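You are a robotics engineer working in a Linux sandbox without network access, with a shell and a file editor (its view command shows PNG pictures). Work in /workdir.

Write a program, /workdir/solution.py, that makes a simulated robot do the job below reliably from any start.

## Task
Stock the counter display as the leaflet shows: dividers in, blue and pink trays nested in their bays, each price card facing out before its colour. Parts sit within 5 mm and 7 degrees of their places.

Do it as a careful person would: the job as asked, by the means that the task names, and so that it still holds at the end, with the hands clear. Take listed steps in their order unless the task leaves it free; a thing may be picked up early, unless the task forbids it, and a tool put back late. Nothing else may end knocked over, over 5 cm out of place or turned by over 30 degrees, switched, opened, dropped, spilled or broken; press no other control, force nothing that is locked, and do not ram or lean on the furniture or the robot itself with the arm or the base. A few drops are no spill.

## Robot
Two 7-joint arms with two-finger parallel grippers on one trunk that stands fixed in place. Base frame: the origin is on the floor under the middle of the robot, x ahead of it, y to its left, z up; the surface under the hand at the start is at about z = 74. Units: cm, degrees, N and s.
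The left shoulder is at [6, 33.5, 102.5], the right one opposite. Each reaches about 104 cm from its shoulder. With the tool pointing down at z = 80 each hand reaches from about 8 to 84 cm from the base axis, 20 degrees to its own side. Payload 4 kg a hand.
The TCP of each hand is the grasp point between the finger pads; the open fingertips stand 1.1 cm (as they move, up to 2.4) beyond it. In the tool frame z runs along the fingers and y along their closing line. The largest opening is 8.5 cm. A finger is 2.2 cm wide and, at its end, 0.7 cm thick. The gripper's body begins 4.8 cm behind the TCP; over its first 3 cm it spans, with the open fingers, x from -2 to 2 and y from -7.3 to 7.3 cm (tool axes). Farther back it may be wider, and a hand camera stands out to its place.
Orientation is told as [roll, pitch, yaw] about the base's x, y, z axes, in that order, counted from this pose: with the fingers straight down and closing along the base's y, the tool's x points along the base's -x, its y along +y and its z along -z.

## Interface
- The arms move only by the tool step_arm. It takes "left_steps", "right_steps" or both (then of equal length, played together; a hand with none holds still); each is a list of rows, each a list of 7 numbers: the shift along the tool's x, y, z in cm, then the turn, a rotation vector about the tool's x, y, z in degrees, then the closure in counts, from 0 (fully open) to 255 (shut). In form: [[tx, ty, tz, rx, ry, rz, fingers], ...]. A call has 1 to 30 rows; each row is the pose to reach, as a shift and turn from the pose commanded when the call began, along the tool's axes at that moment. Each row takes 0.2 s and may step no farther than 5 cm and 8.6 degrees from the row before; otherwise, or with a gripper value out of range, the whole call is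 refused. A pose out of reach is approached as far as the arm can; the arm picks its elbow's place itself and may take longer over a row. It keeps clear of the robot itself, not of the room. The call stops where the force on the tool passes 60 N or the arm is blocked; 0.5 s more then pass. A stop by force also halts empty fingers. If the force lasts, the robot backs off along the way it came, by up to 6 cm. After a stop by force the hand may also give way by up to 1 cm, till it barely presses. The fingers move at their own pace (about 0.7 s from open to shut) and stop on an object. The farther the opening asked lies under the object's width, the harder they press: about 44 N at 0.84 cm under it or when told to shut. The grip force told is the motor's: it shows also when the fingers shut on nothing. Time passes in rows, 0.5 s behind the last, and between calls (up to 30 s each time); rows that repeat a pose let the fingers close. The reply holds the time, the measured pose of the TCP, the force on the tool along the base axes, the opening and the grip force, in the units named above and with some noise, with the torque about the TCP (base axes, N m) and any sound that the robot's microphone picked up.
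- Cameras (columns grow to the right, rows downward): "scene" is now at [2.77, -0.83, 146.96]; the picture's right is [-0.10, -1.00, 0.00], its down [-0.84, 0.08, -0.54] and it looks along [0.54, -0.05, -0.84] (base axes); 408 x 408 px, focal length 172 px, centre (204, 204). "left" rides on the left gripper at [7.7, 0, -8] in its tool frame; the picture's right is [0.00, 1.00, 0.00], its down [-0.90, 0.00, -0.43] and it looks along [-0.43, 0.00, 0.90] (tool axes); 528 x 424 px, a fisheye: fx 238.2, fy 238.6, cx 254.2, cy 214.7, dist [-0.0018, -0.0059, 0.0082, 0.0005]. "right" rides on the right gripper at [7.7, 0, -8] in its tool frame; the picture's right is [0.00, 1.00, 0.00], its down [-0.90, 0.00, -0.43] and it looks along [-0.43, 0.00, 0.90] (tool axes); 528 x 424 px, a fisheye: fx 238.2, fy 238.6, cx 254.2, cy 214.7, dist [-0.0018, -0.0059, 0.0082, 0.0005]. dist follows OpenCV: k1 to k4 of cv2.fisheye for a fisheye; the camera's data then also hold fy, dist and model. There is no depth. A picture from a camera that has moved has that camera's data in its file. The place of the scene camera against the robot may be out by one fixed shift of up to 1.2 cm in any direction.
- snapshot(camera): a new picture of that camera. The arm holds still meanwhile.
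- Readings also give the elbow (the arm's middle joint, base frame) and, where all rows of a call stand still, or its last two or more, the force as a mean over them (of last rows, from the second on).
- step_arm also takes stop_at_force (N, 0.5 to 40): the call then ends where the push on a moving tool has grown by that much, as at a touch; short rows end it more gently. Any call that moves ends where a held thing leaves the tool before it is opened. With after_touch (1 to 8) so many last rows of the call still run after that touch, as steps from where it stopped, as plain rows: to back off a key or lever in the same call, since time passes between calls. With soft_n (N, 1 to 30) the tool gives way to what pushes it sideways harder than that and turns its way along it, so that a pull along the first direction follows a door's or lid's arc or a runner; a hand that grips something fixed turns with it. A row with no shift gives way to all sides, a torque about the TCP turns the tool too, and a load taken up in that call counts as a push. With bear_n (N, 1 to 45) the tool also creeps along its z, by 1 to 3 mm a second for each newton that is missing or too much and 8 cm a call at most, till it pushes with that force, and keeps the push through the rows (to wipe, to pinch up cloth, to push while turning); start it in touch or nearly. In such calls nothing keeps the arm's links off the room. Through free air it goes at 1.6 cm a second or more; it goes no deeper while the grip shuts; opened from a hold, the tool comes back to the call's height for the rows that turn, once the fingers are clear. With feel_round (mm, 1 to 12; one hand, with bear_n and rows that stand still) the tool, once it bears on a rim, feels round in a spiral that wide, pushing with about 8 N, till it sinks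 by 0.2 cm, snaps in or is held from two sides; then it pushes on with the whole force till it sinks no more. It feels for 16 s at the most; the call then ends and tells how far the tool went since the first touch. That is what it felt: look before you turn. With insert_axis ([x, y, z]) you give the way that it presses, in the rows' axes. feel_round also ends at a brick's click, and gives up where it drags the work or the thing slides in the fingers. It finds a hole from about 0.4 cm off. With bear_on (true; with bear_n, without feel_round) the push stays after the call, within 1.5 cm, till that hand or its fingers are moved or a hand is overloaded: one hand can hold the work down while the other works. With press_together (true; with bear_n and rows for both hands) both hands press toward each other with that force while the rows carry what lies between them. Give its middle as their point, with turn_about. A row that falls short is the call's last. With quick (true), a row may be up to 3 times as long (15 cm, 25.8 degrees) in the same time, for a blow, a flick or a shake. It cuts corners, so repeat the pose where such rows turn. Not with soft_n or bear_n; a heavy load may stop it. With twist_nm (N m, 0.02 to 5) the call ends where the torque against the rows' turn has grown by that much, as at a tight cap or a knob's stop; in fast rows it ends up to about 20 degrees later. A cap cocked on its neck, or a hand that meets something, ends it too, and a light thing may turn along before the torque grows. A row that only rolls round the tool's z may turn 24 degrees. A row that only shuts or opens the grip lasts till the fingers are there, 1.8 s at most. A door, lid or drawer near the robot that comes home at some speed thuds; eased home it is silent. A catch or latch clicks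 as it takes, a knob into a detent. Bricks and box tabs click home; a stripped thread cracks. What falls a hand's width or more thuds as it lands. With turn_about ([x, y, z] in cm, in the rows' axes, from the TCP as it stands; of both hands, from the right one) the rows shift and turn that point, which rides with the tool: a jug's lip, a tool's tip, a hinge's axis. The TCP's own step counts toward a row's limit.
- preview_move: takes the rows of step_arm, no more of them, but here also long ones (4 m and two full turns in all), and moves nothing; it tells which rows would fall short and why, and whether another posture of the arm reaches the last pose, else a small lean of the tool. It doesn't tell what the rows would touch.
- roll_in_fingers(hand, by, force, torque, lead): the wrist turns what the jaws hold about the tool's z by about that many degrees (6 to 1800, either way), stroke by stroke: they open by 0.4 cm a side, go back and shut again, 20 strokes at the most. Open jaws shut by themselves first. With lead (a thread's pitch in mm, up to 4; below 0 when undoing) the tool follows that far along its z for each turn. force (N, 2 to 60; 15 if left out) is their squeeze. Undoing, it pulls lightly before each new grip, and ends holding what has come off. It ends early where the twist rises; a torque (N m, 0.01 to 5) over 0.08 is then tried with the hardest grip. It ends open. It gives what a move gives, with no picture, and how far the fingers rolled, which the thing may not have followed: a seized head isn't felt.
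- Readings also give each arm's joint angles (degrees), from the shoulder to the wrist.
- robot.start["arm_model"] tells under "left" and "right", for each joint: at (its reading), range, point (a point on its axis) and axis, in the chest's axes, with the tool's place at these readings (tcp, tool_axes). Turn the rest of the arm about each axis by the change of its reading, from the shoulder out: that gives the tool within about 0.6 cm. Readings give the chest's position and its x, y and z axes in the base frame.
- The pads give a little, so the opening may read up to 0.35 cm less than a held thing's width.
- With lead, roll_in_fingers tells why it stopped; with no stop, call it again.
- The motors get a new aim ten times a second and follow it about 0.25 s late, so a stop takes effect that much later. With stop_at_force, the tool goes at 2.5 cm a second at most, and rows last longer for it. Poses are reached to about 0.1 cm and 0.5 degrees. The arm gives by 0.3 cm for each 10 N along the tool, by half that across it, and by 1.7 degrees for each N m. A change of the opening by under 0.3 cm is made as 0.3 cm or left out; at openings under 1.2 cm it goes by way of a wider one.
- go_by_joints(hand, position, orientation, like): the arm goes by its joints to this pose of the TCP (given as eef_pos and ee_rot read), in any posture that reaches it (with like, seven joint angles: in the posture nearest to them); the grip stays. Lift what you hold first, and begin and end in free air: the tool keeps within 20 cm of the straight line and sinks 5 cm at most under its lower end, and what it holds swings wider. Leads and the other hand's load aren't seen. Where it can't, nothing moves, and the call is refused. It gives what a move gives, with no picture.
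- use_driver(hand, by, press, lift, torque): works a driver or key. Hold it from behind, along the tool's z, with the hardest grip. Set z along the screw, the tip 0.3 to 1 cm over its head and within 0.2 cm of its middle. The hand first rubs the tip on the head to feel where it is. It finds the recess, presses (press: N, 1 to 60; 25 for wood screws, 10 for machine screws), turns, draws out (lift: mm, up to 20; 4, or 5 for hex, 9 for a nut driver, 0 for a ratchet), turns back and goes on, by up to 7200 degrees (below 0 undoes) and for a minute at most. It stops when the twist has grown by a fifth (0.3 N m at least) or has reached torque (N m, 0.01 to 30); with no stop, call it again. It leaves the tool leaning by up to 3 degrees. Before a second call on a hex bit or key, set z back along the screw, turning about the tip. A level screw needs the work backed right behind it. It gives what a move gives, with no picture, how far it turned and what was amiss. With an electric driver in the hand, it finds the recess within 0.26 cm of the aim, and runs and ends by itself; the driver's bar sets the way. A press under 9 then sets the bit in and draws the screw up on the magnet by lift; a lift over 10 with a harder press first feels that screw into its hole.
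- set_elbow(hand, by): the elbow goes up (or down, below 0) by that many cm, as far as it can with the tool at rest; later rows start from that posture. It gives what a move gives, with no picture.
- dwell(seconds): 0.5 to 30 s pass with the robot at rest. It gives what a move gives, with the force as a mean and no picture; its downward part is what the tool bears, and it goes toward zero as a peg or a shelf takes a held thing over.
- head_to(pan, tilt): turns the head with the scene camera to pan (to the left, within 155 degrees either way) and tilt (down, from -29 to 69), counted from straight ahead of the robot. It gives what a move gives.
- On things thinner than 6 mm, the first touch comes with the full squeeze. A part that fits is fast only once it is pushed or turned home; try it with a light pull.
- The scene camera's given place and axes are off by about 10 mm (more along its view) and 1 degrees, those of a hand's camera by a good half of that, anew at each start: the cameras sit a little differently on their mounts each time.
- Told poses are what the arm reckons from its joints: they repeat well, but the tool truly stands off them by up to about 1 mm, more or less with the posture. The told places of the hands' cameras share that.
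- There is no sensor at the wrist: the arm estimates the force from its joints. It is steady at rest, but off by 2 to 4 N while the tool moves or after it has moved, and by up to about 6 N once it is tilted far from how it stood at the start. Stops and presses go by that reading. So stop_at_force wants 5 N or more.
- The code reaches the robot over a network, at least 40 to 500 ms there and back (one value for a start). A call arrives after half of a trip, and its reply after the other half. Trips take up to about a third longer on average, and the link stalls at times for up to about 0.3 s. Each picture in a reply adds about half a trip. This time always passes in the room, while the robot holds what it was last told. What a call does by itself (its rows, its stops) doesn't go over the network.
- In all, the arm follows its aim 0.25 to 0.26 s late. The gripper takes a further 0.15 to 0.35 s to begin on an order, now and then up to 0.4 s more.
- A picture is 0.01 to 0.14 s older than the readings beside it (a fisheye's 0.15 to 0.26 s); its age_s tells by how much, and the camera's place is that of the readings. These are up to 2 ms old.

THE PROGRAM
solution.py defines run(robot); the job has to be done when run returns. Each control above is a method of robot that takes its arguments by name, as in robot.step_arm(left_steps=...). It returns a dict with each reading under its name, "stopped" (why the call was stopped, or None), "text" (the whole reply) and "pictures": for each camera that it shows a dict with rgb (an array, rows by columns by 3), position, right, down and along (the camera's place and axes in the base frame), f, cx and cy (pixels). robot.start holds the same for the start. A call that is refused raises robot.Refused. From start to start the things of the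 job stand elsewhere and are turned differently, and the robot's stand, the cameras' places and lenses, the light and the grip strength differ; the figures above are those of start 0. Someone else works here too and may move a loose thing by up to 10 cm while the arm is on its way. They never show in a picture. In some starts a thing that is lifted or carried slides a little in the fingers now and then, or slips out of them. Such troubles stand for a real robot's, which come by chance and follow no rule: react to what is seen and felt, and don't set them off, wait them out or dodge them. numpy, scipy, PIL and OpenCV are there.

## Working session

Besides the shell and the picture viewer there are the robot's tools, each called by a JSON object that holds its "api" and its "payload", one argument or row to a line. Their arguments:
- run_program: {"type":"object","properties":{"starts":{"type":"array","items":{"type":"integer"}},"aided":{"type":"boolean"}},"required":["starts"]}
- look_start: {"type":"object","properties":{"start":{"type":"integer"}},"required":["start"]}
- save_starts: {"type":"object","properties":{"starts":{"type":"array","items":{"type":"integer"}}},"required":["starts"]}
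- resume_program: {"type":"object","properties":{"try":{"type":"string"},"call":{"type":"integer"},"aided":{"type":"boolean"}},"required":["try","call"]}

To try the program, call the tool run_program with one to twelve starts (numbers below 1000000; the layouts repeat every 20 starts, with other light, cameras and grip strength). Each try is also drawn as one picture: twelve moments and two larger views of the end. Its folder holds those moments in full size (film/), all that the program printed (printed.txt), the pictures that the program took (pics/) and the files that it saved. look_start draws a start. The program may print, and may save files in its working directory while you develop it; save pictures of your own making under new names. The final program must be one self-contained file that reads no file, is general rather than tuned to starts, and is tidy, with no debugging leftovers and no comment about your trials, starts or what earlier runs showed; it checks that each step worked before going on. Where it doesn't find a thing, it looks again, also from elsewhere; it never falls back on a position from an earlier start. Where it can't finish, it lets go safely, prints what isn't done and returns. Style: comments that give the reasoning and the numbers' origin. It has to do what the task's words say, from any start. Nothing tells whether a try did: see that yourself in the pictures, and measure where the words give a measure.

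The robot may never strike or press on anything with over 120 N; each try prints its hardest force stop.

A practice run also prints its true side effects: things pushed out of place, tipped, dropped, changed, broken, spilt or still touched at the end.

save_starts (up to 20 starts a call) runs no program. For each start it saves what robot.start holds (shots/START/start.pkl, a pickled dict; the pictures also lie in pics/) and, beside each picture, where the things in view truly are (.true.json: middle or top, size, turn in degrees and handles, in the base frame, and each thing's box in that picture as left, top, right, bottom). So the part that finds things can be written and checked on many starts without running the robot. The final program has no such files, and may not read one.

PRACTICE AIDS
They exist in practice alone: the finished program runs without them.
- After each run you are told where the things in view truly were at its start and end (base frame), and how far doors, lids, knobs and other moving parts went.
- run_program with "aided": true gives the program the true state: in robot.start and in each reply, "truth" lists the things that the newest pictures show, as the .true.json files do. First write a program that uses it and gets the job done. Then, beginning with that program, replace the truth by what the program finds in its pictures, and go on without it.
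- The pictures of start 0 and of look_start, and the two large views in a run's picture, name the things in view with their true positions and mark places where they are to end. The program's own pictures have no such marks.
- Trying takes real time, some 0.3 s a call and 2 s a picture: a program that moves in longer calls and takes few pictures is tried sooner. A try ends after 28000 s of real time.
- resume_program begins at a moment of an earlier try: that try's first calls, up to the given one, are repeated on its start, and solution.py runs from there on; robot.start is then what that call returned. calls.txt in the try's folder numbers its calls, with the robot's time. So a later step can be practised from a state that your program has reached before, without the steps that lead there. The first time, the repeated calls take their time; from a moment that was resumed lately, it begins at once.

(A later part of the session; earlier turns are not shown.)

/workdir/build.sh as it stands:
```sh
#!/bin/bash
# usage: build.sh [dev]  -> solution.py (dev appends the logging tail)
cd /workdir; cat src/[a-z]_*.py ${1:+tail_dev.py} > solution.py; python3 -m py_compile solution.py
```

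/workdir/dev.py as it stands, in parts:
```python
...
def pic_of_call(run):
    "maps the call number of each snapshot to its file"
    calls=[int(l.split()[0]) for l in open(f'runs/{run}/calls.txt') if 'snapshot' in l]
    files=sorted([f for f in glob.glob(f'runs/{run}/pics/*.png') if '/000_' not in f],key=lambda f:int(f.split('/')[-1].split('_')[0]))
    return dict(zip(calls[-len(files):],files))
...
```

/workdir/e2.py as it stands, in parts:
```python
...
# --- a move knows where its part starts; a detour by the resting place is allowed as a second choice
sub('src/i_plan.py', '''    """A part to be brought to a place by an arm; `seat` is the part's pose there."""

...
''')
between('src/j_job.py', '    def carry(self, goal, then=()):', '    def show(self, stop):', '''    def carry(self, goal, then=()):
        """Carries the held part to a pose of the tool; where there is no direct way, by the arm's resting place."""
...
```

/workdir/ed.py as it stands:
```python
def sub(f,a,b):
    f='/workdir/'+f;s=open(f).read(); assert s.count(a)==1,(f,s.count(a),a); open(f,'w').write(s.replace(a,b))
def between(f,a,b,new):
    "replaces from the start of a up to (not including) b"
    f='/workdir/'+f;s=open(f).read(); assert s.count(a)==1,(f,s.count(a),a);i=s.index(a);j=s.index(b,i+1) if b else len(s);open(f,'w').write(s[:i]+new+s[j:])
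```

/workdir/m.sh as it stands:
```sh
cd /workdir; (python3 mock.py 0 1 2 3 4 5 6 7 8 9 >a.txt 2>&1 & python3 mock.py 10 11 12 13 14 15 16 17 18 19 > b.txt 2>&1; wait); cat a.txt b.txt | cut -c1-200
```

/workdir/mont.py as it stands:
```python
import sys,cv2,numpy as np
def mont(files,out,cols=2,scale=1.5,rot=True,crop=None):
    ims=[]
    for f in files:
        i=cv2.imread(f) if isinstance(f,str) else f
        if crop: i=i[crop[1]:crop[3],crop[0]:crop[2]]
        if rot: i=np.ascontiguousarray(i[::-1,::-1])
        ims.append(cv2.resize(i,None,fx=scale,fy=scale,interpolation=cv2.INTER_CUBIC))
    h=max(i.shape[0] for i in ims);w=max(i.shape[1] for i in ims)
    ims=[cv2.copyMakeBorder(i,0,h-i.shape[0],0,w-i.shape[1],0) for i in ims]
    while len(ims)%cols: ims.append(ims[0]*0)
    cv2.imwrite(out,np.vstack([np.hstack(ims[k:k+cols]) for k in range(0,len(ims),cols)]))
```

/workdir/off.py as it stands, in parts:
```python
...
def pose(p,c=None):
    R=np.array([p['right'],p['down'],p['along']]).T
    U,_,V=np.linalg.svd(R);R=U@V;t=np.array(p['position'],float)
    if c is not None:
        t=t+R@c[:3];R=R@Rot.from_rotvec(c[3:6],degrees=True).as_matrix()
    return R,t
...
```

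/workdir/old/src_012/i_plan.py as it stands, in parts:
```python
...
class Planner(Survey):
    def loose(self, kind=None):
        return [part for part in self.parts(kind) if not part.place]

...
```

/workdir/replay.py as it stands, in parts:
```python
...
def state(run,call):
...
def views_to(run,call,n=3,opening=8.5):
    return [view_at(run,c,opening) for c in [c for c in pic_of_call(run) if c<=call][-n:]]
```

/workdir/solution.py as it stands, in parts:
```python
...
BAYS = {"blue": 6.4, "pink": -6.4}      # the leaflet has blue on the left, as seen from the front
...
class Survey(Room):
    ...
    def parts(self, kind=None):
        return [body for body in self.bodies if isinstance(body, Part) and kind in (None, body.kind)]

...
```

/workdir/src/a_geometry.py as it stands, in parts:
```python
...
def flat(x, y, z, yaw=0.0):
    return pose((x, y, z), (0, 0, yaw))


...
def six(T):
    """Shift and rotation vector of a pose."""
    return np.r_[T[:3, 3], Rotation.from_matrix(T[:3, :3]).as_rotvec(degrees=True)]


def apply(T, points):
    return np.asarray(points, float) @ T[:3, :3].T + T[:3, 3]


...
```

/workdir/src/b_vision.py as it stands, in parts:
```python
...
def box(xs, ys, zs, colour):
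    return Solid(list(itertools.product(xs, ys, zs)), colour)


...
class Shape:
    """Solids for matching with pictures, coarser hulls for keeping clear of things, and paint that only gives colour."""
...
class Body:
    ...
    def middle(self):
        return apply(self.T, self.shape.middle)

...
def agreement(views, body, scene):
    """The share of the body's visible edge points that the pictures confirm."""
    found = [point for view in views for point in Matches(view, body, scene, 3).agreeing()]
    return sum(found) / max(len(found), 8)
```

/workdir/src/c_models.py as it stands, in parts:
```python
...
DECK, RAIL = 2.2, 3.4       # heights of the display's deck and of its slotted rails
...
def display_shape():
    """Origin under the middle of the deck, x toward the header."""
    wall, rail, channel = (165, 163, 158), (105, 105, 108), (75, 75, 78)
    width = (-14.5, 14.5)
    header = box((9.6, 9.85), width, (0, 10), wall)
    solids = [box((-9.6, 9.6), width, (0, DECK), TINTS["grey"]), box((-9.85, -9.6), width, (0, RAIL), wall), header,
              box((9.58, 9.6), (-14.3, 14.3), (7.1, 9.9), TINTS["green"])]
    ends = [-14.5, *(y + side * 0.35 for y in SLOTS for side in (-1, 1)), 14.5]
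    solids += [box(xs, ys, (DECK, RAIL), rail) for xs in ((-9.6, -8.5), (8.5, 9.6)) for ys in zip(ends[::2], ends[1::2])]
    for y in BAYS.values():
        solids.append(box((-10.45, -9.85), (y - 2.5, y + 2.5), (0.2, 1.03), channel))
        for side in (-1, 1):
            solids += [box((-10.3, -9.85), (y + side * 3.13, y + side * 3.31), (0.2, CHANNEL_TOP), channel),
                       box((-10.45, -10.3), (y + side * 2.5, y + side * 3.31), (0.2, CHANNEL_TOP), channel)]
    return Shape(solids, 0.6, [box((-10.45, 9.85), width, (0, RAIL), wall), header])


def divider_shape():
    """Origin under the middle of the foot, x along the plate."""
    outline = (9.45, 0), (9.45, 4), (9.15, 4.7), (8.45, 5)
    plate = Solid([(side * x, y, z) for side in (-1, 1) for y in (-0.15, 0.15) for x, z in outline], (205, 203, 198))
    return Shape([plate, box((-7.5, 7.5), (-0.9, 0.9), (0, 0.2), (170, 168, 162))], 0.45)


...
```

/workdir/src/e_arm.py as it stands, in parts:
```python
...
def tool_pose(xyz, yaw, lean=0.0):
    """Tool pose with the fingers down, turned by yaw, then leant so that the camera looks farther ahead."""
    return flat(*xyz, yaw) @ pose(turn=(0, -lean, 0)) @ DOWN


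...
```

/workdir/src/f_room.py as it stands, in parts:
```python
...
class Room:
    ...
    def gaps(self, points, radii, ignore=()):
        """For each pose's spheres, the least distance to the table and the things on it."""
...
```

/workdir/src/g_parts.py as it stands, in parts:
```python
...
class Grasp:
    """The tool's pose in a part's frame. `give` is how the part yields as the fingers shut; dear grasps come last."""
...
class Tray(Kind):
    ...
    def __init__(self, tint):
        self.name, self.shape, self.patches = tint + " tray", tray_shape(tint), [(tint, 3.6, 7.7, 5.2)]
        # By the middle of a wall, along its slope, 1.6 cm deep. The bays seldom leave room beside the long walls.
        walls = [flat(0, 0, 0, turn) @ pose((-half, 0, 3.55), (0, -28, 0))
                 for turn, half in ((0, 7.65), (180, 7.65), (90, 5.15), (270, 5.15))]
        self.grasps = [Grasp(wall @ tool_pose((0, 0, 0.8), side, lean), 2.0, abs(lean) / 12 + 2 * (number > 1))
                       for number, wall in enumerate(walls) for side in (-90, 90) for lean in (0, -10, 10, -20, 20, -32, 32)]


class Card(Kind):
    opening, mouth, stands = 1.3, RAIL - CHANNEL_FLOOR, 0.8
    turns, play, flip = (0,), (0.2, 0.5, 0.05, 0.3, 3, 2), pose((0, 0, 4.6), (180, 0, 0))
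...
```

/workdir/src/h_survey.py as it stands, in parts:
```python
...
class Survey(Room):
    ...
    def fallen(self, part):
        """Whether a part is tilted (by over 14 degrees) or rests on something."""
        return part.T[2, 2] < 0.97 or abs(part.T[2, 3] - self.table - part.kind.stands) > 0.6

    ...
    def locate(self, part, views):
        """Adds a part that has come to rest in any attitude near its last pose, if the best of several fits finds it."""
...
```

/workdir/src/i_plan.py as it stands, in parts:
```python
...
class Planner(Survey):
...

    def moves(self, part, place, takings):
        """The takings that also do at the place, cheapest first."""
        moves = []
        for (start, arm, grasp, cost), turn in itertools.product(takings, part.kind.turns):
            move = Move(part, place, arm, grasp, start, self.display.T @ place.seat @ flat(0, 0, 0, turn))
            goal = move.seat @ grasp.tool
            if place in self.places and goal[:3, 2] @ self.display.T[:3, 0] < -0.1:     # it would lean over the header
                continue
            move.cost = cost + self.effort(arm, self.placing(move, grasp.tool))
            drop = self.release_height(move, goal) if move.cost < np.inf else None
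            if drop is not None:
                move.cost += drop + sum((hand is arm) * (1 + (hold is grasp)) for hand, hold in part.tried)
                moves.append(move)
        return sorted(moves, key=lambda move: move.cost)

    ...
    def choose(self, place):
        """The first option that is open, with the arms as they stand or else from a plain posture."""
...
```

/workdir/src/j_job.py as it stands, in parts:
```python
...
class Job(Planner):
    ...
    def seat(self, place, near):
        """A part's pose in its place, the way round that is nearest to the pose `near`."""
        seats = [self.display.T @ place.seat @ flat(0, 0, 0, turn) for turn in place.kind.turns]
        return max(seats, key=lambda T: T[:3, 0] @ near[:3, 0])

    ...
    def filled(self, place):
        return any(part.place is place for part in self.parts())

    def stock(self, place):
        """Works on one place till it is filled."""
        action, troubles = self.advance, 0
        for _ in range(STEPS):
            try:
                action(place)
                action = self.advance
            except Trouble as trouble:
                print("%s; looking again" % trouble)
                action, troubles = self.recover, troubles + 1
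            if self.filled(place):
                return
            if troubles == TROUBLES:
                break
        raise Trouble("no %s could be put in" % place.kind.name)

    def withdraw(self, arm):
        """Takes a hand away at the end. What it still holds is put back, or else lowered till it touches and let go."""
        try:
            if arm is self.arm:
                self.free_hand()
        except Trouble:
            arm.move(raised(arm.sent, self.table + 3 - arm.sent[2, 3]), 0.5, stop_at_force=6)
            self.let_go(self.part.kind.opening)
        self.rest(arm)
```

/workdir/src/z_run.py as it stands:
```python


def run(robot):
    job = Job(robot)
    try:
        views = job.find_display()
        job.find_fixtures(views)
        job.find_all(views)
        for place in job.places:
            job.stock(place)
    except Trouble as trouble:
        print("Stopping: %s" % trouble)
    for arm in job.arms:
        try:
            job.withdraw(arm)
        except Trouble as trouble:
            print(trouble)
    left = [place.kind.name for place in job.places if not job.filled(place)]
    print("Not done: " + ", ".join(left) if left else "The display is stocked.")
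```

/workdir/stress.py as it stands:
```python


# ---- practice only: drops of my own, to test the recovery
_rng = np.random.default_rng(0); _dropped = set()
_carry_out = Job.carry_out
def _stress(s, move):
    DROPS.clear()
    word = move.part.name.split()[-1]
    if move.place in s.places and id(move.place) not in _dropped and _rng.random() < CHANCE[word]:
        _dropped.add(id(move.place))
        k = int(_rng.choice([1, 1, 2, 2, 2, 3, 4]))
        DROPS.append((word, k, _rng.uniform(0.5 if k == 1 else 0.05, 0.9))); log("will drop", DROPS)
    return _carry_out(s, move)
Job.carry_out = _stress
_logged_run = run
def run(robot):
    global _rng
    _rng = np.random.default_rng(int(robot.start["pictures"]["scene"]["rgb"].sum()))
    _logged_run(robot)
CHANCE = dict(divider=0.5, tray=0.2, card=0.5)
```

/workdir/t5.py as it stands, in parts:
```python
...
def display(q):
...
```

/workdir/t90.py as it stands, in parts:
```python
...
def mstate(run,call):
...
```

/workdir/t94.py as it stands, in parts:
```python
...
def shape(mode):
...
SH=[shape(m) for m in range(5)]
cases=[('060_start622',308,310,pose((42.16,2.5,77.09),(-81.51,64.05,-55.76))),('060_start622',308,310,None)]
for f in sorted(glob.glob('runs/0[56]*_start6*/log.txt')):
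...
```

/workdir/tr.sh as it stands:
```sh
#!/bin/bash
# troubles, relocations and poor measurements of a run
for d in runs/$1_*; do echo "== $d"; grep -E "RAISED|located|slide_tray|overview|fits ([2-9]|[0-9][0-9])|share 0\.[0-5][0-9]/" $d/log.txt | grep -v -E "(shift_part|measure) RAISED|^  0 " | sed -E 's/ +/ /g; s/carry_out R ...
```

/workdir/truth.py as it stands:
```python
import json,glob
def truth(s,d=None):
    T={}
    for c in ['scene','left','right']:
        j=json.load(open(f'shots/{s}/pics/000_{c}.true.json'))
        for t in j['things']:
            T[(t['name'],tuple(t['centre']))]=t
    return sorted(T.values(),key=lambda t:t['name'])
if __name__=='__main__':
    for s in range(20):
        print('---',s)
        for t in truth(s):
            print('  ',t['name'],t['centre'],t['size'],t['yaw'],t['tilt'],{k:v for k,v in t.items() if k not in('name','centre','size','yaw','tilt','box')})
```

```bash
cd /workdir && cat > e3.py <<'E'
from ed import *
sub('src/c_models.py','''    return Shape([plate, box((-7.5, 7.5), (-0.9, 0.9), (0, 0.2), (170, 168, 162))], 0.45)''',
'''    foot = (-7.5, 7.5), (-0.9, 0.9)        # its top is in the plate's shade
    return Shape([plate, box(*foot, (0, 0.25), plate.colour)], 0.45, paint=[box(*foot, (0.25, 0.26), (170, 168, 162))])''')
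sub('src/c_models.py','''    return Shape(solids, 0.6, [box((-10.45, 9.85), width, (0, RAIL), wall), header])''',
'''    rails = [box(xs, width, (0, RAIL), rail) for xs in ((-10.45, -8.5), (8.5, 9.85))]
    return Shape(solids, 0.6, [solids[0], *rails, header])''')
sub('src/g_parts.py','''for side in (-90, 90) for lean in (0, -10, 10, -20, 20, -32, 32)]
''','''for side in (-90, 90) for lean in (0, -10, 10, -20, 20, -32, 32)]
        # Dropped into another tray, only its bead stands out.
        self.grasps += [Grasp(flat(0, 0, 0, turn) @ tool_pose((-half, 0, 5.68), side), 2.0, 12)
                        for turn, half in ((0, 7.6), (180, 7.6), (90, 5.1), (270, 5.1)) for side in (-90, 90)]
''')
sub('src/i_plan.py','''    def moves(self, part, place, takings):
        """The takings that also do at the place, cheapest first."""
        moves = []
''','''    def blocked(self, place, part):
        """Whether another loose part lies in the place."""
        harmless = [body for body in self.bodies if body is part or body not in self.loose()]
        return self.gaps(apply(self.display.T @ place.seat, [part.shape.outline]), 0, harmless)[0] < 0.3

    def moves(self, part, place, takings):
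        """The takings that also do at the place, cheapest first."""
        moves = []
        if self.blocked(place, part):
            return moves
''')
E
python3 e3.py; cat > t95.py <<'E'
from t90 import *
for run,call in(('060_start622',310),('060_start623',473)):
    job,place=mstate(run,call)
    if call==310:
        d=[p for p in job.loose() if job.fallen(p)][0]
        print('blocked',[job.blocked(place,p) for p in job.loose(place.kind)])
        d.T=pose((42.116,2.496,77.057),(-80.714,63.449,-56.164));print('blocked',[job.blocked(place,p) for p in job.loose(place.kind)])
    t=time.time()
    for k in range(5):
        s=job.choose(place)
        if isinstance(s,Move):
            print('  move',s.arm.name,s.part.name,s.part.kind.grasps.index(s.grasp),s.place.seat[:3,3],s.place is place);s.part.T=s.seat
            if s.place is place: break
        else: print('  stroke',s.arm.name,six(s.goal));s.part.T=s.goal
    print(run,call,time.time()-t)
E
timeout 500 python3 t95.py
cat > t96.py <<'E'
from replay import *
run='060_start622'
for seed in range(4):
    job=state(run,310);V=views_to(run,308,6)
    d=[p for p in job.loose() if job.fallen(p)][0];job.bodies.remove(d);d.T=pose((42.14,3.09,73.93),(0,0,88.35))
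    job.close_ups=lambda *a:V[3:];t=time.time()
    job.locate(d,V[:3]);print(d in job.bodies,d.middle(),d.T[2,:3],agreement(V,d,job.bodies),time.time()-t,flush=True)
E
timeout 400 python3 t96.py
```

```text
blocked [np.True_, np.False_]
blocked [np.True_, np.False_]
  move left divider 80 [-19.    0.    0.9] False
  stroke right [ 28.718   3.106  73.933  -0.     -0.    -90.209]
  move left divider 0 [0.  0.  2.2] True
060_start622 310 3.4278931617736816
  move right blue tray 56 [0.  6.4 4. ] True
060_start623 473 0.4172818660736084
True [44.549  3.091 76.714] [ 0.001  0.994 -0.107] 0.8342420937840785 51.83094143867493
True [44.561  3.095 76.737] [ 0.001  0.991 -0.136] 0.6443629697525206 49.45855689048767
True [44.562  3.096 76.736] [-0.001 -0.991 -0.137] 0.5858498705780846 62.95199751853943
True [44.563  3.096 76.734] [ 0.001  0.991 -0.137] 0.7259713701431493 56.08751702308655
```

```bash
cd /workdir && sed -i 's/print(d in job.bodies,d.middle(),/print(d in job.bodies,d.T[:3,3],/; s/range(4)/range(5)/' t96.py && timeout 500 python3 t96.py
```

```text
True [42.135  2.5   76.982] [ 0.001  0.994 -0.107] 0.8342420937840785 63.303234338760376
True [42.155  2.506 77.077] [ 0.001  0.991 -0.136] 0.6443629697525206 59.6204035282135
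True [42.157  2.507 77.08 ] [-0.001 -0.991 -0.137] 0.5858498705780846 64.45002579689026
True [42.158  2.507 77.078] [ 0.001  0.991 -0.137] 0.7259713701431493 57.01491379737854
True [42.157  2.507 77.073] [-0.001 -0.991 -0.137] 0.6672777268560953 40.48842763900757
```

```bash
cd /workdir && python3 mkexp.py 060_start622 282 '[]' 2 && python3 -m py_compile solution.py && echo ok
```

```text
ok
```

{"api": "resume_program", "payload": {
  "try": "060_start622",
  "call": 282
}}

```text
start 622: the program ran to its end; ended at 932 s after 142 calls; force stops 0; side effects: none; picture: runs/061_start622/film.png
truly, at the start (base frame, cm): shelf divider middle [25.4, 2.1, 76.5], turned 90.0 degrees; shelf divider middle [29.6, 1.3, 76.5], turned -88.0 degrees; shelf divider middle [34.1, 1.9, 76.5], turned -92.0 degrees; snack tray middle [54.9, 25.4, 75.9], turned -93.0 degrees; snack tray middle [41.6, -43.1, 75.9], turned 178.0 degrees; snack tray middle [33.4, 45.8, 75.9], turned 92.0 degrees; snack tray middle [61.5, -21.3, 75.9], turned -81.0 degrees; snack tray middle [34.6, 28.1, 75.9], turned -74.0 degrees; snack tray middle [33.6, -24.6, 75.9], turned -76.0 degrees; snack tray middle [59.6, 52.4, 75.9], turned -66.0 degrees; price card middle [66.1, -34.3, 77.1], turned -67.0 degrees; price card middle [61.5, -36.3, 77.1], turned -67.0 degrees; counter display middle [47.7, 3.0, 79.0], turned -90.0 degrees; leaflet middle [78.4, 10.6, 87.3], turned -97.0 degrees
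truly, at the end (base frame, cm): shelf divider middle [48.1, 3.0, 78.7], turned 0.0 degrees; shelf divider middle [48.0, -9.8, 78.7], turned 0.0 degrees; shelf divider middle [48.0, 15.8, 78.7], turned 180.0 degrees; snack tray middle [54.9, 25.4, 75.9], turned -93.0 degrees; snack tray middle [41.6, -43.1, 75.9], turned 178.0 degrees; snack tray middle [33.4, 45.8, 75.9], turned 92.0 degrees; snack tray middle [61.5, -21.3, 75.9], turned -81.0 degrees; snack tray middle [34.6, 28.1, 75.9], turned -74.0 degrees; snack tray middle [33.6, -24.6, 75.9], turned -76.0 degrees; snack tray middle [59.6, 52.4, 75.9], turned -66.0 degrees; price card middle [66.1, -34.3, 77.1], turned -67.0 degrees; price card middle [61.5, -36.3, 77.1], turned -67.0 degrees
filled 3
```

```bash
cd /workdir && ./tr.sh 061; grep -E "choose|filled" runs/061_start622/log.txt | cut -c1-160; python3 mkexp.py 060_start623 473 '[]' 1 && python3 -m py_compile solution.py && echo ok
```

```text
== runs/061_start622
309 691 located divider [44.55 3.08 76.69] up [-0. -0.99 -0.11] 
1
313   704  choose (divider[ 42.14   2.49  76.96 -80.2   63.   -56.51], left, 80, place[-19.    0.    0.9], 5.04)
340   759  choose stroke (divider[ 29.01   3.1   74.87 -75.05  75.28 -65.45], right, [28.27  3.1  78.06], [26.79  3.11 78.06]) yaw 180 -> 180
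364   814  choose (divider[ 32.82  61.35  73.94  -0.06  -0.28 179.23], left, 0, place[0.  0.  2.2], 4.07)
389   859    filled [0.09 0.14]
393   866  choose (divider[ 28.78   3.08  73.94  -0.13   0.12 -91.01], right, 0, place[ 0.  12.8  2.2], 4.69)
418   913    filled [0.08 0.13]
ok
```

{"api": "resume_program", "payload": {
  "try": "060_start623",
  "call": 473
}}

```text
start 623: the program ran to its end; ended at 1579 s after 272 calls; force stops 0; side effects: none; picture: runs/062_start623/film.png
truly, at the start (base frame, cm): shelf divider middle [21.8, -14.3, 76.5], turned -90.0 degrees; shelf divider middle [25.7, -17.1, 76.5], turned -87.0 degrees; shelf divider middle [32.7, -19.6, 76.5], turned -85.0 degrees; snack tray middle [54.1, 7.8, 75.9], turned -87.0 degrees; snack tray middle [32.4, -62.6, 75.9], turned 9.0 degrees; snack tray middle [40.0, 31.3, 75.9], turned -169.0 degrees; snack tray middle [54.2, -41.1, 75.9], turned -89.0 degrees; snack tray middle [29.8, 6.8, 75.9], turned -89.0 degrees; snack tray middle [32.3, -42.4, 75.9], turned -70.0 degrees; snack tray middle [71.9, 26.1, 75.9], turned 154.0 degrees; price card middle [64.2, -55.7, 77.1], turned -114.0 degrees; price card middle [59.6, -53.7, 77.1], turned -114.0 degrees; counter display middle [47.7, -17.0, 79.0], turned -90.0 degrees; leaflet middle [77.5, -12.1, 87.3], turned -99.0 degrees
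truly, at the end (base frame, cm): shelf divider middle [48.1, -16.8, 78.7], turned -180.0 degrees; shelf divider middle [48.0, -4.2, 78.7], turned 0.0 degrees; shelf divider middle [48.1, -29.8, 78.7], turned 180.0 degrees; snack tray middle [48.2, -10.8, 78.1], turned -90.0 degrees; snack tray middle [48.2, -10.8, 78.7], turned 90.0 degrees; snack tray middle [48.2, -10.8, 79.2], turned -90.0 degrees; snack tray middle [48.2, -10.8, 79.8], turned -90.0 degrees; snack tray middle [47.2, -22.7, 79.2], turned -86.0 degrees; snack tray middle [47.2, -22.8, 78.7], turned 94.0 degrees; snack tray middle [47.2, -22.8, 78.1], turned 94.0 degrees; price card middle [64.2, -55.7, 77.1], turned -114.0 degrees; price card middle [59.6, -53.7, 77.1], turned -114.0 degrees
the blue tray is not seen where it should be; looking again
the blue tray slipped out of the fingers; looking again
the fingers missed the blue tray; looking again
the blue tray is not seen where it should be; looking again
the fingers missed the blue tray; looking again
the blue tray is not seen where it should be; looking again
the blue tray slipped out of the fingers; looking again
filled 10
```

```bash
cd /workdir && grep -v -E "preview|not workable|as much as|faces_out|calibrate|overview|refit|unwound" runs/062_start623/log.txt | cut -c1-170 | sed -E 's/ +/ /g' | head -90
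```

```text
476 916 choose (blue tray[ 47.95 -23.21 78.12 0.19 0.04 -0.17], right, 56, place[0. 6.4 4. ], 18.03)
483 928 shift True off [-0.04 0.02 -0.04 -0. 0.1 0. ] z 6.96 open 0.32 j [ -7. 24. -29. 118. 17. 42. 57.]
488 938 shift True off [-0.05 0.02 0.01 0.28 0.01 -0.04] z 10.97 open 0.32 j [ 12. 24. -31. 109. 15. 51. 40.]
490 938 held: [ 0. 0. 0. -0. 0. -0.] D [-0. 0. 0. 0.] share 0.12/0.80 fits 26 
490 938 carry_out RAISED Trouble('the blue tray is not seen where it should be')
490 938 recover place[0. 6.4 4. ]
490 938 free_hand
491 961 shift True off [ 0. 0. -0. 0. 0. -0.] z 10.97 open 0.32 j [ 12. 24. -31. 109. 15. 51. 40.]
493 968 set_down [ 47.97 -23.25 78.05]
496 972 shift True off [ 0.05 -0.02 0.04 -0.1 0. 0.2 ] z 7.04 open 0.29 j [ -6. 24. -28. 117. 17. 42. 58.]
497 973 shift True off [ 0.05 0.04 0.03 -0.1 0. 0.2 ] z 9.42 open 0.29 j [ -8. 22. -30. 115. 14. 46. 59.]
498 979 !! stopped in row 27 (right hand): the held thing left the tool; the commanded pose is now th [] time: 979.1 | left_eef_pos: [30.05, 43.97, 108.02] | l
498 979 shift_part RAISED Trouble('the blue tray slipped out of the fingers')
498 979 set_down RAISED Trouble('the blue tray slipped out of the fingers')
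498 979 free_hand RAISED Trouble('the blue tray slipped out of the fingers')
498 979 recover RAISED Trouble('the blue tray slipped out of the fingers')
498 979 recover place[0. 6.4 4. ]
498 979 free_hand
502 988 review [ 47.98 -23.23 75.91]
524 1041 located blue tray [ 47.16 -23.24 80.01] up [-0. 0. 1.] 
528 1048 choose (blue tray[ 47.15 -23.23 78.16 0.21 0.21 -0. ], right, 57, place[0. 6.4 4. ], 18.74)
534 1060 carry_out RAISED Trouble('the fingers missed the blue tray')
534 1060 recover place[0. 6.4 4. ]
534 1060 free_hand
538 1070 review [ 46.89 -23.25 75.91]
561 1126 located blue tray [ 46.94 -23.27 79.95] up [0. 0. 1.] 
565 1133 choose (blue tray[ 46.94 -23.26 78.1 0.21 -0.08 -0.05], left, 57, place[0. 6.4 4. ], 19.67)
572 1148 shift True off [ 0.03 -0.03 -0.06 0. 0.1 -0. ] z 6.97 open 0.32 j [57. 57. -7. 48. 6. 76. 28.]
577 1158 shift True off [ 0.03 -0.02 0.01 0.18 0.01 -0.14] z 10.97 open 0.32 j [49. 39. -9. 78. 6. 64. 32.]
579 1158 held: [-0. -0. -0. 0. -0. 0.] D [-0. 0. 0. 0.] share 0.17/0.73 fits 26 
579 1158 carry_out RAISED Trouble('the blue tray is not seen where it should be')
579 1158 recover place[0. 6.4 4. ]
579 1158 free_hand
580 1183 shift True off [ 0. 0. 0.01 -0. -0. -0. ] z 10.98 open 0.29 j [49. 39. -9. 78. 6. 64. 32.]
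582 1190 set_down [ 46.87 -23.35 78.1 ]
585 1194 shift True off [ 0. 0. 0.02 0. 0.1 -0. ] z 7.05 open 0.29 j [57. 57. -6. 48. 6. 76. 28.]
586 1195 shift True off [-0.03 -0.01 0. 0. 0.2 0. ] z 9.44 open 0.29 j [57. 56. -6. 46. 6. 79. 28.]
588 1203 shift True off [ 0.05 -0.04 0.25 -0.1 -0.1 0. ] z 4.14 open 0.29 j [57. 58. -6. 50. 6. 72. 28.]
592 1214 review [ 46.91 -23.4 75.91]
614 1266 located blue tray [ 46.99 -23.31 80.19] up [0.02 0.01 1. ] 
618 1273 choose (blue tray[ 47.03 -23.3 78.34 0.39 -1.16 -0.17], right, 58, place[0. 6.4 4. ], 19.21)
624 1286 carry_out RAISED Trouble('the fingers missed the blue tray')
624 1286 recover place[0. 6.4 4. ]
624 1286 free_hand
628 1295 review [ 46.93 -23.32 75.91]
649 1347 located blue tray [ 46.93 -23.32 79.95] up [0. 0. 1.] 
653 1354 choose (blue tray[ 46.93 -23.31 78.1 0.16 -0.03 -0.16], left, 56, place[0. 6.4 4. ], 20.92)
660 1368 shift True off [-0.01 0.01 -0.01 -0. 0.1 -0.1 ] z 7.04 open 0.29 j [ 64. 57. 13. 48. -11. 76. -144.]
665 1379 shift True off [ 0.05 0.02 0.01 0.08 -0.09 0.16] z 10.97 open 0.24 j [ 62. 38. 14. 79. -10. 64. -137.]
667 1379 held: [ 0. 0. -0. 0. 0. 0.] D [-0. 0. 0. 0.] share 0.08/0.69 fits 26 
667 1379 carry_out RAISED Trouble('the blue tray is not seen where it should be')
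667 1379 recover place[0. 6.4 4. ]
667 1379 free_hand
668 1401 !! stopped in row 1 (left hand): the held thing left the tool; the commanded pose is now the [] time: 1401.3 | left_eef_pos: [37.92, -10.61, 90.69] | le
668 1401 shift_part RAISED Trouble('the blue tray slipped out of the fingers')
668 1401 free_hand RAISED Trouble('the blue tray slipped out of the fingers')
668 1401 recover RAISED Trouble('the blue tray slipped out of the fingers')
668 1401 recover place[0. 6.4 4. ]
668 1401 free_hand
672 1414 review [ 47.99 -10.59 79.87]
696 1479 located blue tray [ 43.81 -10.51 82.24] up [-0.29 -0.02 0.96] 
700 1486 choose (blue tray[ 43.27 -10.51 80.47 -0.69 16.69 -5.17], left, 7, place[0. 6.4 4. ], 7.50)
707 1500 shift True off [-0.02 0.01 -0.04 0.1 0.2 0.03] z 9.35 open 0.4 j [56. 33. -4. 92. 14. 48. 28.]
713 1511 shift True off [ 0.02 0. -0.04 0.18 0.11 0.16] z 10.92 open 0.4 j [77. 34. 12. 98. 29. 41. 2.]
715 1511 held: [-0.02 0.02 -0.11 -2. 1.07 -0.28] D [-0.08 0.08 -0.07 -0.07] share 0.86/0.66 fits 1 
716 1514 shift True off [ 0.03 -0.03 0.02 -0.19 0.01 0.05] z 9.71 open 0.4 j [77. 36. 14. 98. 31. 39. 1.]
718 1514 held: [ 0.02 -0.01 0.17 -0.38 -1.5 0.38] D [-0.02 0.11 -0.03 -0. ] share 0.95/0.66 fits 1 
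718 1514 short 1.4000000000000001
719 1517 shift True off [-0.09 0.04 -0.03 0.19 0.29 -0.02] z 9.24 open 0.4 j [ 78. 36. 15. 100. 32. 36. -1.]
720 1522 shift True off [ 0.04 -0.01 0.05 0.09 -0.21 -0.01] z 5.32 open 0.4 j [ 79. 40. 17. 102. 34. 31. -6.]
724 1526 seated: [ 0.37 -0.65 -0.01 0.99 -0.04 0.83] D [ 0.04 -0.28 -0.01 -0.05] share 0.98/0.79 fits 1 est [0.33 6.03 4.01]
724 1526 slide_tray [ 47.94 -10.67 77.91]
734 1557 pushed [ 48.07 -10.75 91.58] [21. 30. -9. 92. 4. 58. 59.]
735 1557 seated: [ 0.15 -0.16 0.16 0.42 0.25 0.46] D [0.1 0.06 0.03 0.18] share 0.95/0.60 fits 1 est [0.06 6.18 4.13]
735 1557 slide_tray [ 48.03 -10.61 77.94]
742 1572 pushed [ 48.03 -10.71 91.65] [ 21. 30. -10. 92. 5. 58. 58.]
743 1572 seated: [ 0.09 -0.15 0.11 0.71 -0.11 0.11] D [-0.06 0.02 0.07 -0.02] share 0.94/0.65 fits 1 est [0.15 6.23 4.04]
743 1572 filled [0.25 0.73]
743 1572 free_hand
745 1579 cpu 152.832869861
```

View /workdir/runs/062_start623/film.png

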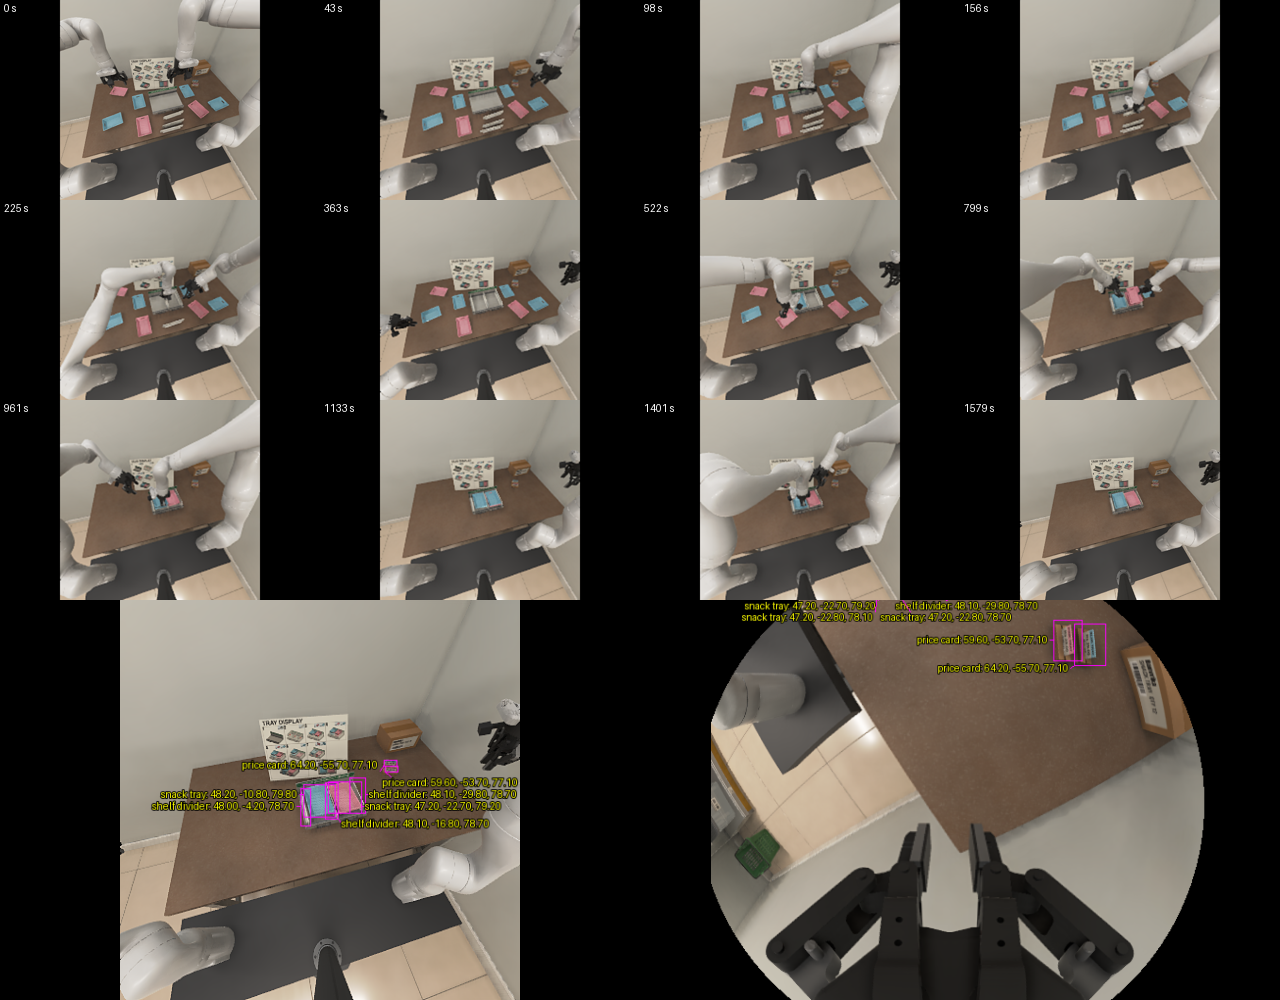

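```bash
cd /workdir && cat > t97.py <<'E'
from dev import *
import PIL.Image as I
P=pic_of_call('062_start623');print({c:f.split('/')[-1] for c,f in P.items() if c in(479,480,481,489,490,578,579,666,667)})
cs=[c for c in P if c in (489,490,578,579)]
ims=[np.array(I.open(P[c]).convert('RGB')) for c in cs]
I.fromarray(np.vstack([np.hstack(ims[:2]),np.hstack(ims[2:4])])).save('v/s623.png')
E
python3 t97.py
```

```text
{479: '530_right.png', 489: '540_right.png', 490: '541_left.png', 578: '633_left.png', 579: '634_right.png', 666: '724_left.png', 667: '725_right.png'}
```

View /workdir/v/s623.png

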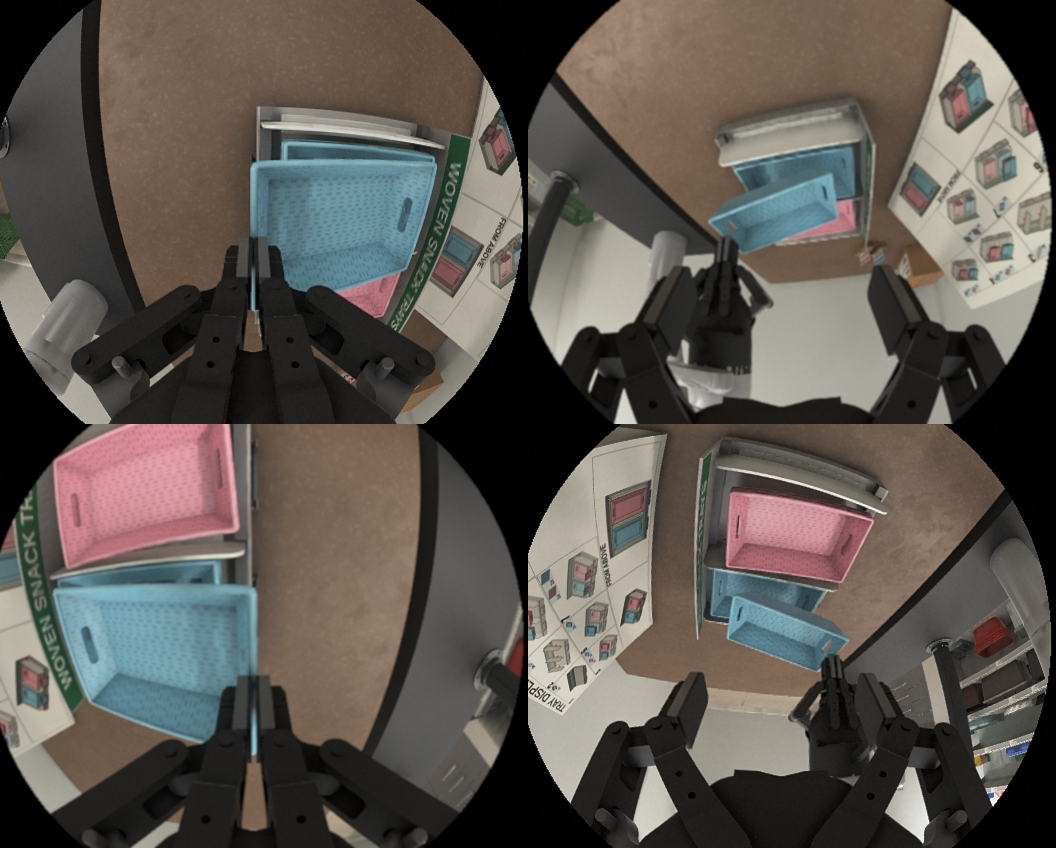

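```bash
cd /workdir && cat > e3.py <<'E'
from ed import *
sub('src/g_parts.py','''        # Dropped into another tray, only its bead stands out.
        self.grasps += [Grasp(flat(0, 0, 0, turn) @ tool_pose((-half, 0, 5.68), side), 2.0, 12)
                        for turn, half in ((0, 7.6), (180, 7.6), (90, 5.1), (270, 5.1)) for side in (-90, 90)]
''','''        # Dropped into another tray, only its top 0.6 cm stand out.
        self.grasps += [Grasp(wall @ tool_pose((0, 0, 1.95), side), 2.0, 12) for wall in walls for side in (-90, 90)]
''')
sub('src/j_job.py','''    def withdraw(self, arm):''','''    def inspect(self, tint):
        """A stack has 1 cm of play in its bay, and later work may have nudged it, so it is checked once more at the end."""
        place = [place for place in self.places if place.kind.name == tint + " tray"][-1]
        self.arm, self.part = None, next(part for part in self.parts() if part.place is place)
        self.part.place = None
        self.stock(place, self.settle)

    def withdraw(self, arm):''')
sub('src/j_job.py','''    def stock(self, place):
        """Works on one place till it is filled."""
        action, troubles = self.advance, 0
''','''    def stock(self, place, action):
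        """Works on one place, beginning with this action, till it is filled."""
        troubles = 0
''')
sub('src/z_run.py','''            job.stock(place)
''','''            job.stock(place, job.advance)
        for tint in BAYS:
            job.inspect(tint)
''')
sub('mkexp.py','''job.stock(place)
''','''job.stock(place, job.advance)
        if all(map(job.filled, job.places[:10])):
            for tint in BAYS: job.inspect(tint)
''')
E
python3 e3.py; grep -n "stock(\|settle\|inspect" mock.py; python3 mkexp.py 060_start623 473 '[]' 1 && python3 -m py_compile solution.py && echo ok
```

```text
ok
```

{"api": "resume_program", "payload": {
  "try": "060_start623",
  "call": 473
}}

```text
start 623: the program ran to its end; ended at 1080 s after 84 calls; force stops 0; side effects: none; picture: runs/063_start623/film.png
truly, at the start (base frame, cm): shelf divider middle [21.8, -14.3, 76.5], turned -90.0 degrees; shelf divider middle [25.7, -17.1, 76.5], turned -87.0 degrees; shelf divider middle [32.7, -19.6, 76.5], turned -85.0 degrees; snack tray middle [54.1, 7.8, 75.9], turned -87.0 degrees; snack tray middle [32.4, -62.6, 75.9], turned 9.0 degrees; snack tray middle [40.0, 31.3, 75.9], turned -169.0 degrees; snack tray middle [54.2, -41.1, 75.9], turned -89.0 degrees; snack tray middle [29.8, 6.8, 75.9], turned -89.0 degrees; snack tray middle [32.3, -42.4, 75.9], turned -70.0 degrees; snack tray middle [71.9, 26.1, 75.9], turned 154.0 degrees; price card middle [64.2, -55.7, 77.1], turned -114.0 degrees; price card middle [59.6, -53.7, 77.1], turned -114.0 degrees; counter display middle [47.7, -17.0, 79.0], turned -90.0 degrees; leaflet middle [77.5, -12.1, 87.3], turned -99.0 degrees
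truly, at the end (base frame, cm): shelf divider middle [48.1, -17.0, 78.7], turned -180.0 degrees; shelf divider middle [48.0, -4.2, 78.7], turned 0.0 degrees; shelf divider middle [48.1, -29.8, 78.7], turned 180.0 degrees; snack tray middle [48.0, -10.5, 78.1], turned -90.0 degrees; snack tray middle [48.0, -10.5, 78.7], turned 90.0 degrees; snack tray middle [47.9, -10.5, 79.2], turned -90.0 degrees; snack tray middle [48.0, -10.6, 79.8], turned -90.0 degrees; snack tray middle [48.0, -23.3, 79.2], turned -90.0 degrees; snack tray middle [48.0, -23.3, 78.7], turned 90.0 degrees; snack tray middle [48.0, -23.3, 78.1], turned 90.0 degrees; price card middle [64.2, -55.7, 77.1], turned -114.0 degrees; price card middle [59.6, -53.7, 77.1], turned -114.0 degrees
filled 10
```

```bash
cd /workdir && grep -v -E "preview|not workable|as much as|faces_out|calibrate|overview|refit|unwound|shift True" runs/063_start623/log.txt | cut -c1-170 | sed -E 's/ +/ /g' | head -40; bash m.sh 2>&1 | tail -25
```

```text
476 916 choose (blue tray[ 47.95 -23.21 78.12 0.19 0.04 -0.17], left, 57, place[0. 6.4 4. ], 18.21)
491 942 held: [ 0.04 0.04 -0.04 4.34 -0.56 -0.14] D [-0.09 -0.07 -0.06 -0.09] share 0.95/0.65 fits 1 
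494 945 held: [-0. 0.06 0.07 0.4 -0.25 0.29] D [-0.01 -0.01 -0.04 0.02] share 0.98/0.65 fits 1 
494 945 short 0.0
496 954 shift False off [0.01 0.05 1.16 0.07 0.06 0.13] z 4.87 open 0.4 j [58. 39. -9. 97. 42. 41. -7.]
500 958 held: [-0.02 0.03 0.03 1.5 0.07 -0.14] D [ 0.03 0.09 -0. -0.01] share 0.94/0.66 fits 1 
503 961 held: [ 0.02 0.06 -0.06 -0.07 -0.22 -0.01] D [-0.03 -0.06 0.02 0. ] share 0.92/0.64 fits 1 
503 961 short 0.0
505 969 shift False off [-0.02 0.01 1.25 0.15 -0.07 0.03] z 4.98 open 0.4 j [ 57. 39. -10. 97. 41. 41. -4.]
509 973 held: [-0.06 0.01 0.14 -0.21 0.8 0. ] D [ 0.03 0.04 -0.02 0.02] share 0.94/0.71 fits 1 
512 977 held: [ 0.02 0.01 -0.05 0.02 -0.24 0.1 ] D [-0.02 -0.03 0.02 0.01] share 0.94/0.68 fits 1 
512 977 short 0.0
514 985 shift False off [0. 0. 1.1 0.07 0.02 0.1 ] z 4.83 open 0.36 j [ 57. 39. -10. 96. 41. 42. -5.]
518 989 held: [ 0.03 0.07 -0.02 2.03 -0.34 -0.07] D [ 0.03 -0.01 0. -0.02] share 0.92/0.69 fits 1 
521 992 held: [-0.03 0.02 0.01 -0.16 0.23 -0.02] D [-0.05 0.03 0.02 0.02] share 0.93/0.65 fits 1 
521 992 short 0.0
523 1001 shift False off [ 0.03 -0.02 0.84 -0.16 0.05 0.03] z 4.59 open 0.36 j [ 55. 40. -11. 95. 38. 42. -2.]
527 1005 seated: [ 0.09 0.12 -0.06 1.42 -0.67 -0.01] D [ 0.09 -0.01 -0.05 -0.05] share 0.88/0.77 fits 1 est [-0. 6.53 3.98]
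527 1005 filled [0.09 1.57]
541 1041 seated: [ 0. 0.08 0.18 0.05 -0.4 -0.04] D [0.08 0. 0.14 0.07] share 0.96/0.84 fits 1 est [-0.07 6.48 4.04]
541 1041 filled [0.12 0.41]
555 1072 seated: [-0.12 0.18 0.01 0.08 0.06 -0.19] D [-0.11 0.08 -0.02 -0.01] share 0.95/0.81 fits 1 est [-0.01 -6.3 3.43]
555 1072 filled [0.11 0.2 ]
557 1080 cpu 15.26274234
0 r0 r0 l0 l21 r16 r2 r2 r14 l22 r0 r7 r1 | rows 2355 calls 208 elbows 6 cpu 13
1 r0 r25 l25 l7 l7 l7 r13 r0 l21 r2 r0 r0 | rows 2428 calls 213 elbows 8 cpu 11
2 r25 l25 l10 r0 r14 l7 r0 r0 l13 l7 r0 r0 | rows 2467 calls 213 elbows 5 cpu 14
3 r0 l25 l25 l7 l21 r0 l21 r16 r18 r35 r0 r0 | rows 2502 calls 213 elbows 6 cpu 12
4 r0 r0 l25 l21 l21 r14 l7 r2 l21 l11 r0 r0 | rows 2594 calls 221 elbows 9 cpu 13
5 r0 l0 l0 r0 l7 l9 l21 l7 l3 r0 r0 r0 | rows 2430 calls 220 elbows 11 cpu 13
   unwind left [-98.  -5. -59. 102.  -4.  80. 100.] -> [-31.  -4.   1. 104.   0.  80.  92.]
6 r0 l0 l35 l9 r0 r18 r0 l9 l14 r49 r0 r0 | rows 2509 calls 214 elbows 6 cpu 12
7 r25 l25 l25 l21 l21 r0 l8 r14 r35 r35 r0 r0 | rows 2551 calls 220 elbows 6 cpu 14
8 r0 l0 l35 l21 r14 l21 l21 r2 l16 r35 r0 r0 | rows 2463 calls 218 elbows 9 cpu 15
9 r0 r0 l10 l23 l21 l7 l8 r14 l15 r2 r0 r0 | rows 2467 calls 215 elbows 10 cpu 13
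10 r0 r0 l0 r0 l7 l21 r2 r0 l21 l7 r0 r0 | rows 2508 calls 218 elbows 8 cpu 14
11 r0 r0 l0 l7 r16 r0 l7 l7 l21 r13 r0 r0 | rows 2526 calls 222 elbows 8 cpu 13
12 r0 r0 r0 l21 l7 l7 l8 r16 l25 r27 r0 r0 | rows 2397 calls 214 elbows 8 cpu 11
13 r0 r0 l10 r14 l21 l21 r16 r0 l25 l7 r0 r0 | rows 2471 calls 216 elbows 10 cpu 12
14 r0 r35 l25 r0 l7 l9 l7 r14 l7 r4 r0 r0 | rows 2426 calls 212 elbows 9 cpu 12
15 r0 r0 l0 l7 l21 r0 r16 r14 l7 r0 r0 r0 | rows 2537 calls 219 elbows 9 cpu 13
16 r0 r0 r27 l7 r16 l7 r16 r0 l21 r13 r0 r0 | rows 2422 calls 216 elbows 11 cpu 12
17 r0 r0 r25 r0 l21 l21 l7 r0 l7 l7 r0 r0 | rows 2357 calls 213 elbows 6 cpu 12
   unwind left [-71.  -7. -40. 105.  -5.  81.  93.] -> [-28.  -6.  -3. 106.  -0.  80.  85.]
18 r0 r0 r35 l21 l7 l9 l14 r2 r2 r13 r0 r0 | rows 2477 calls 216 elbows 10 cpu 12
19 r0 r0 l0 l7 l21 r14 l8 l7 l42 r2 r0 r0 | rows 2499 calls 216 elbows 8 cpu 14
```

```bash
cd /workdir && cp -r src old/src_064 && ./build.sh dev && cat stress.py >> solution.py && python3 -m py_compile solution.py
```

```text
(no output)
```

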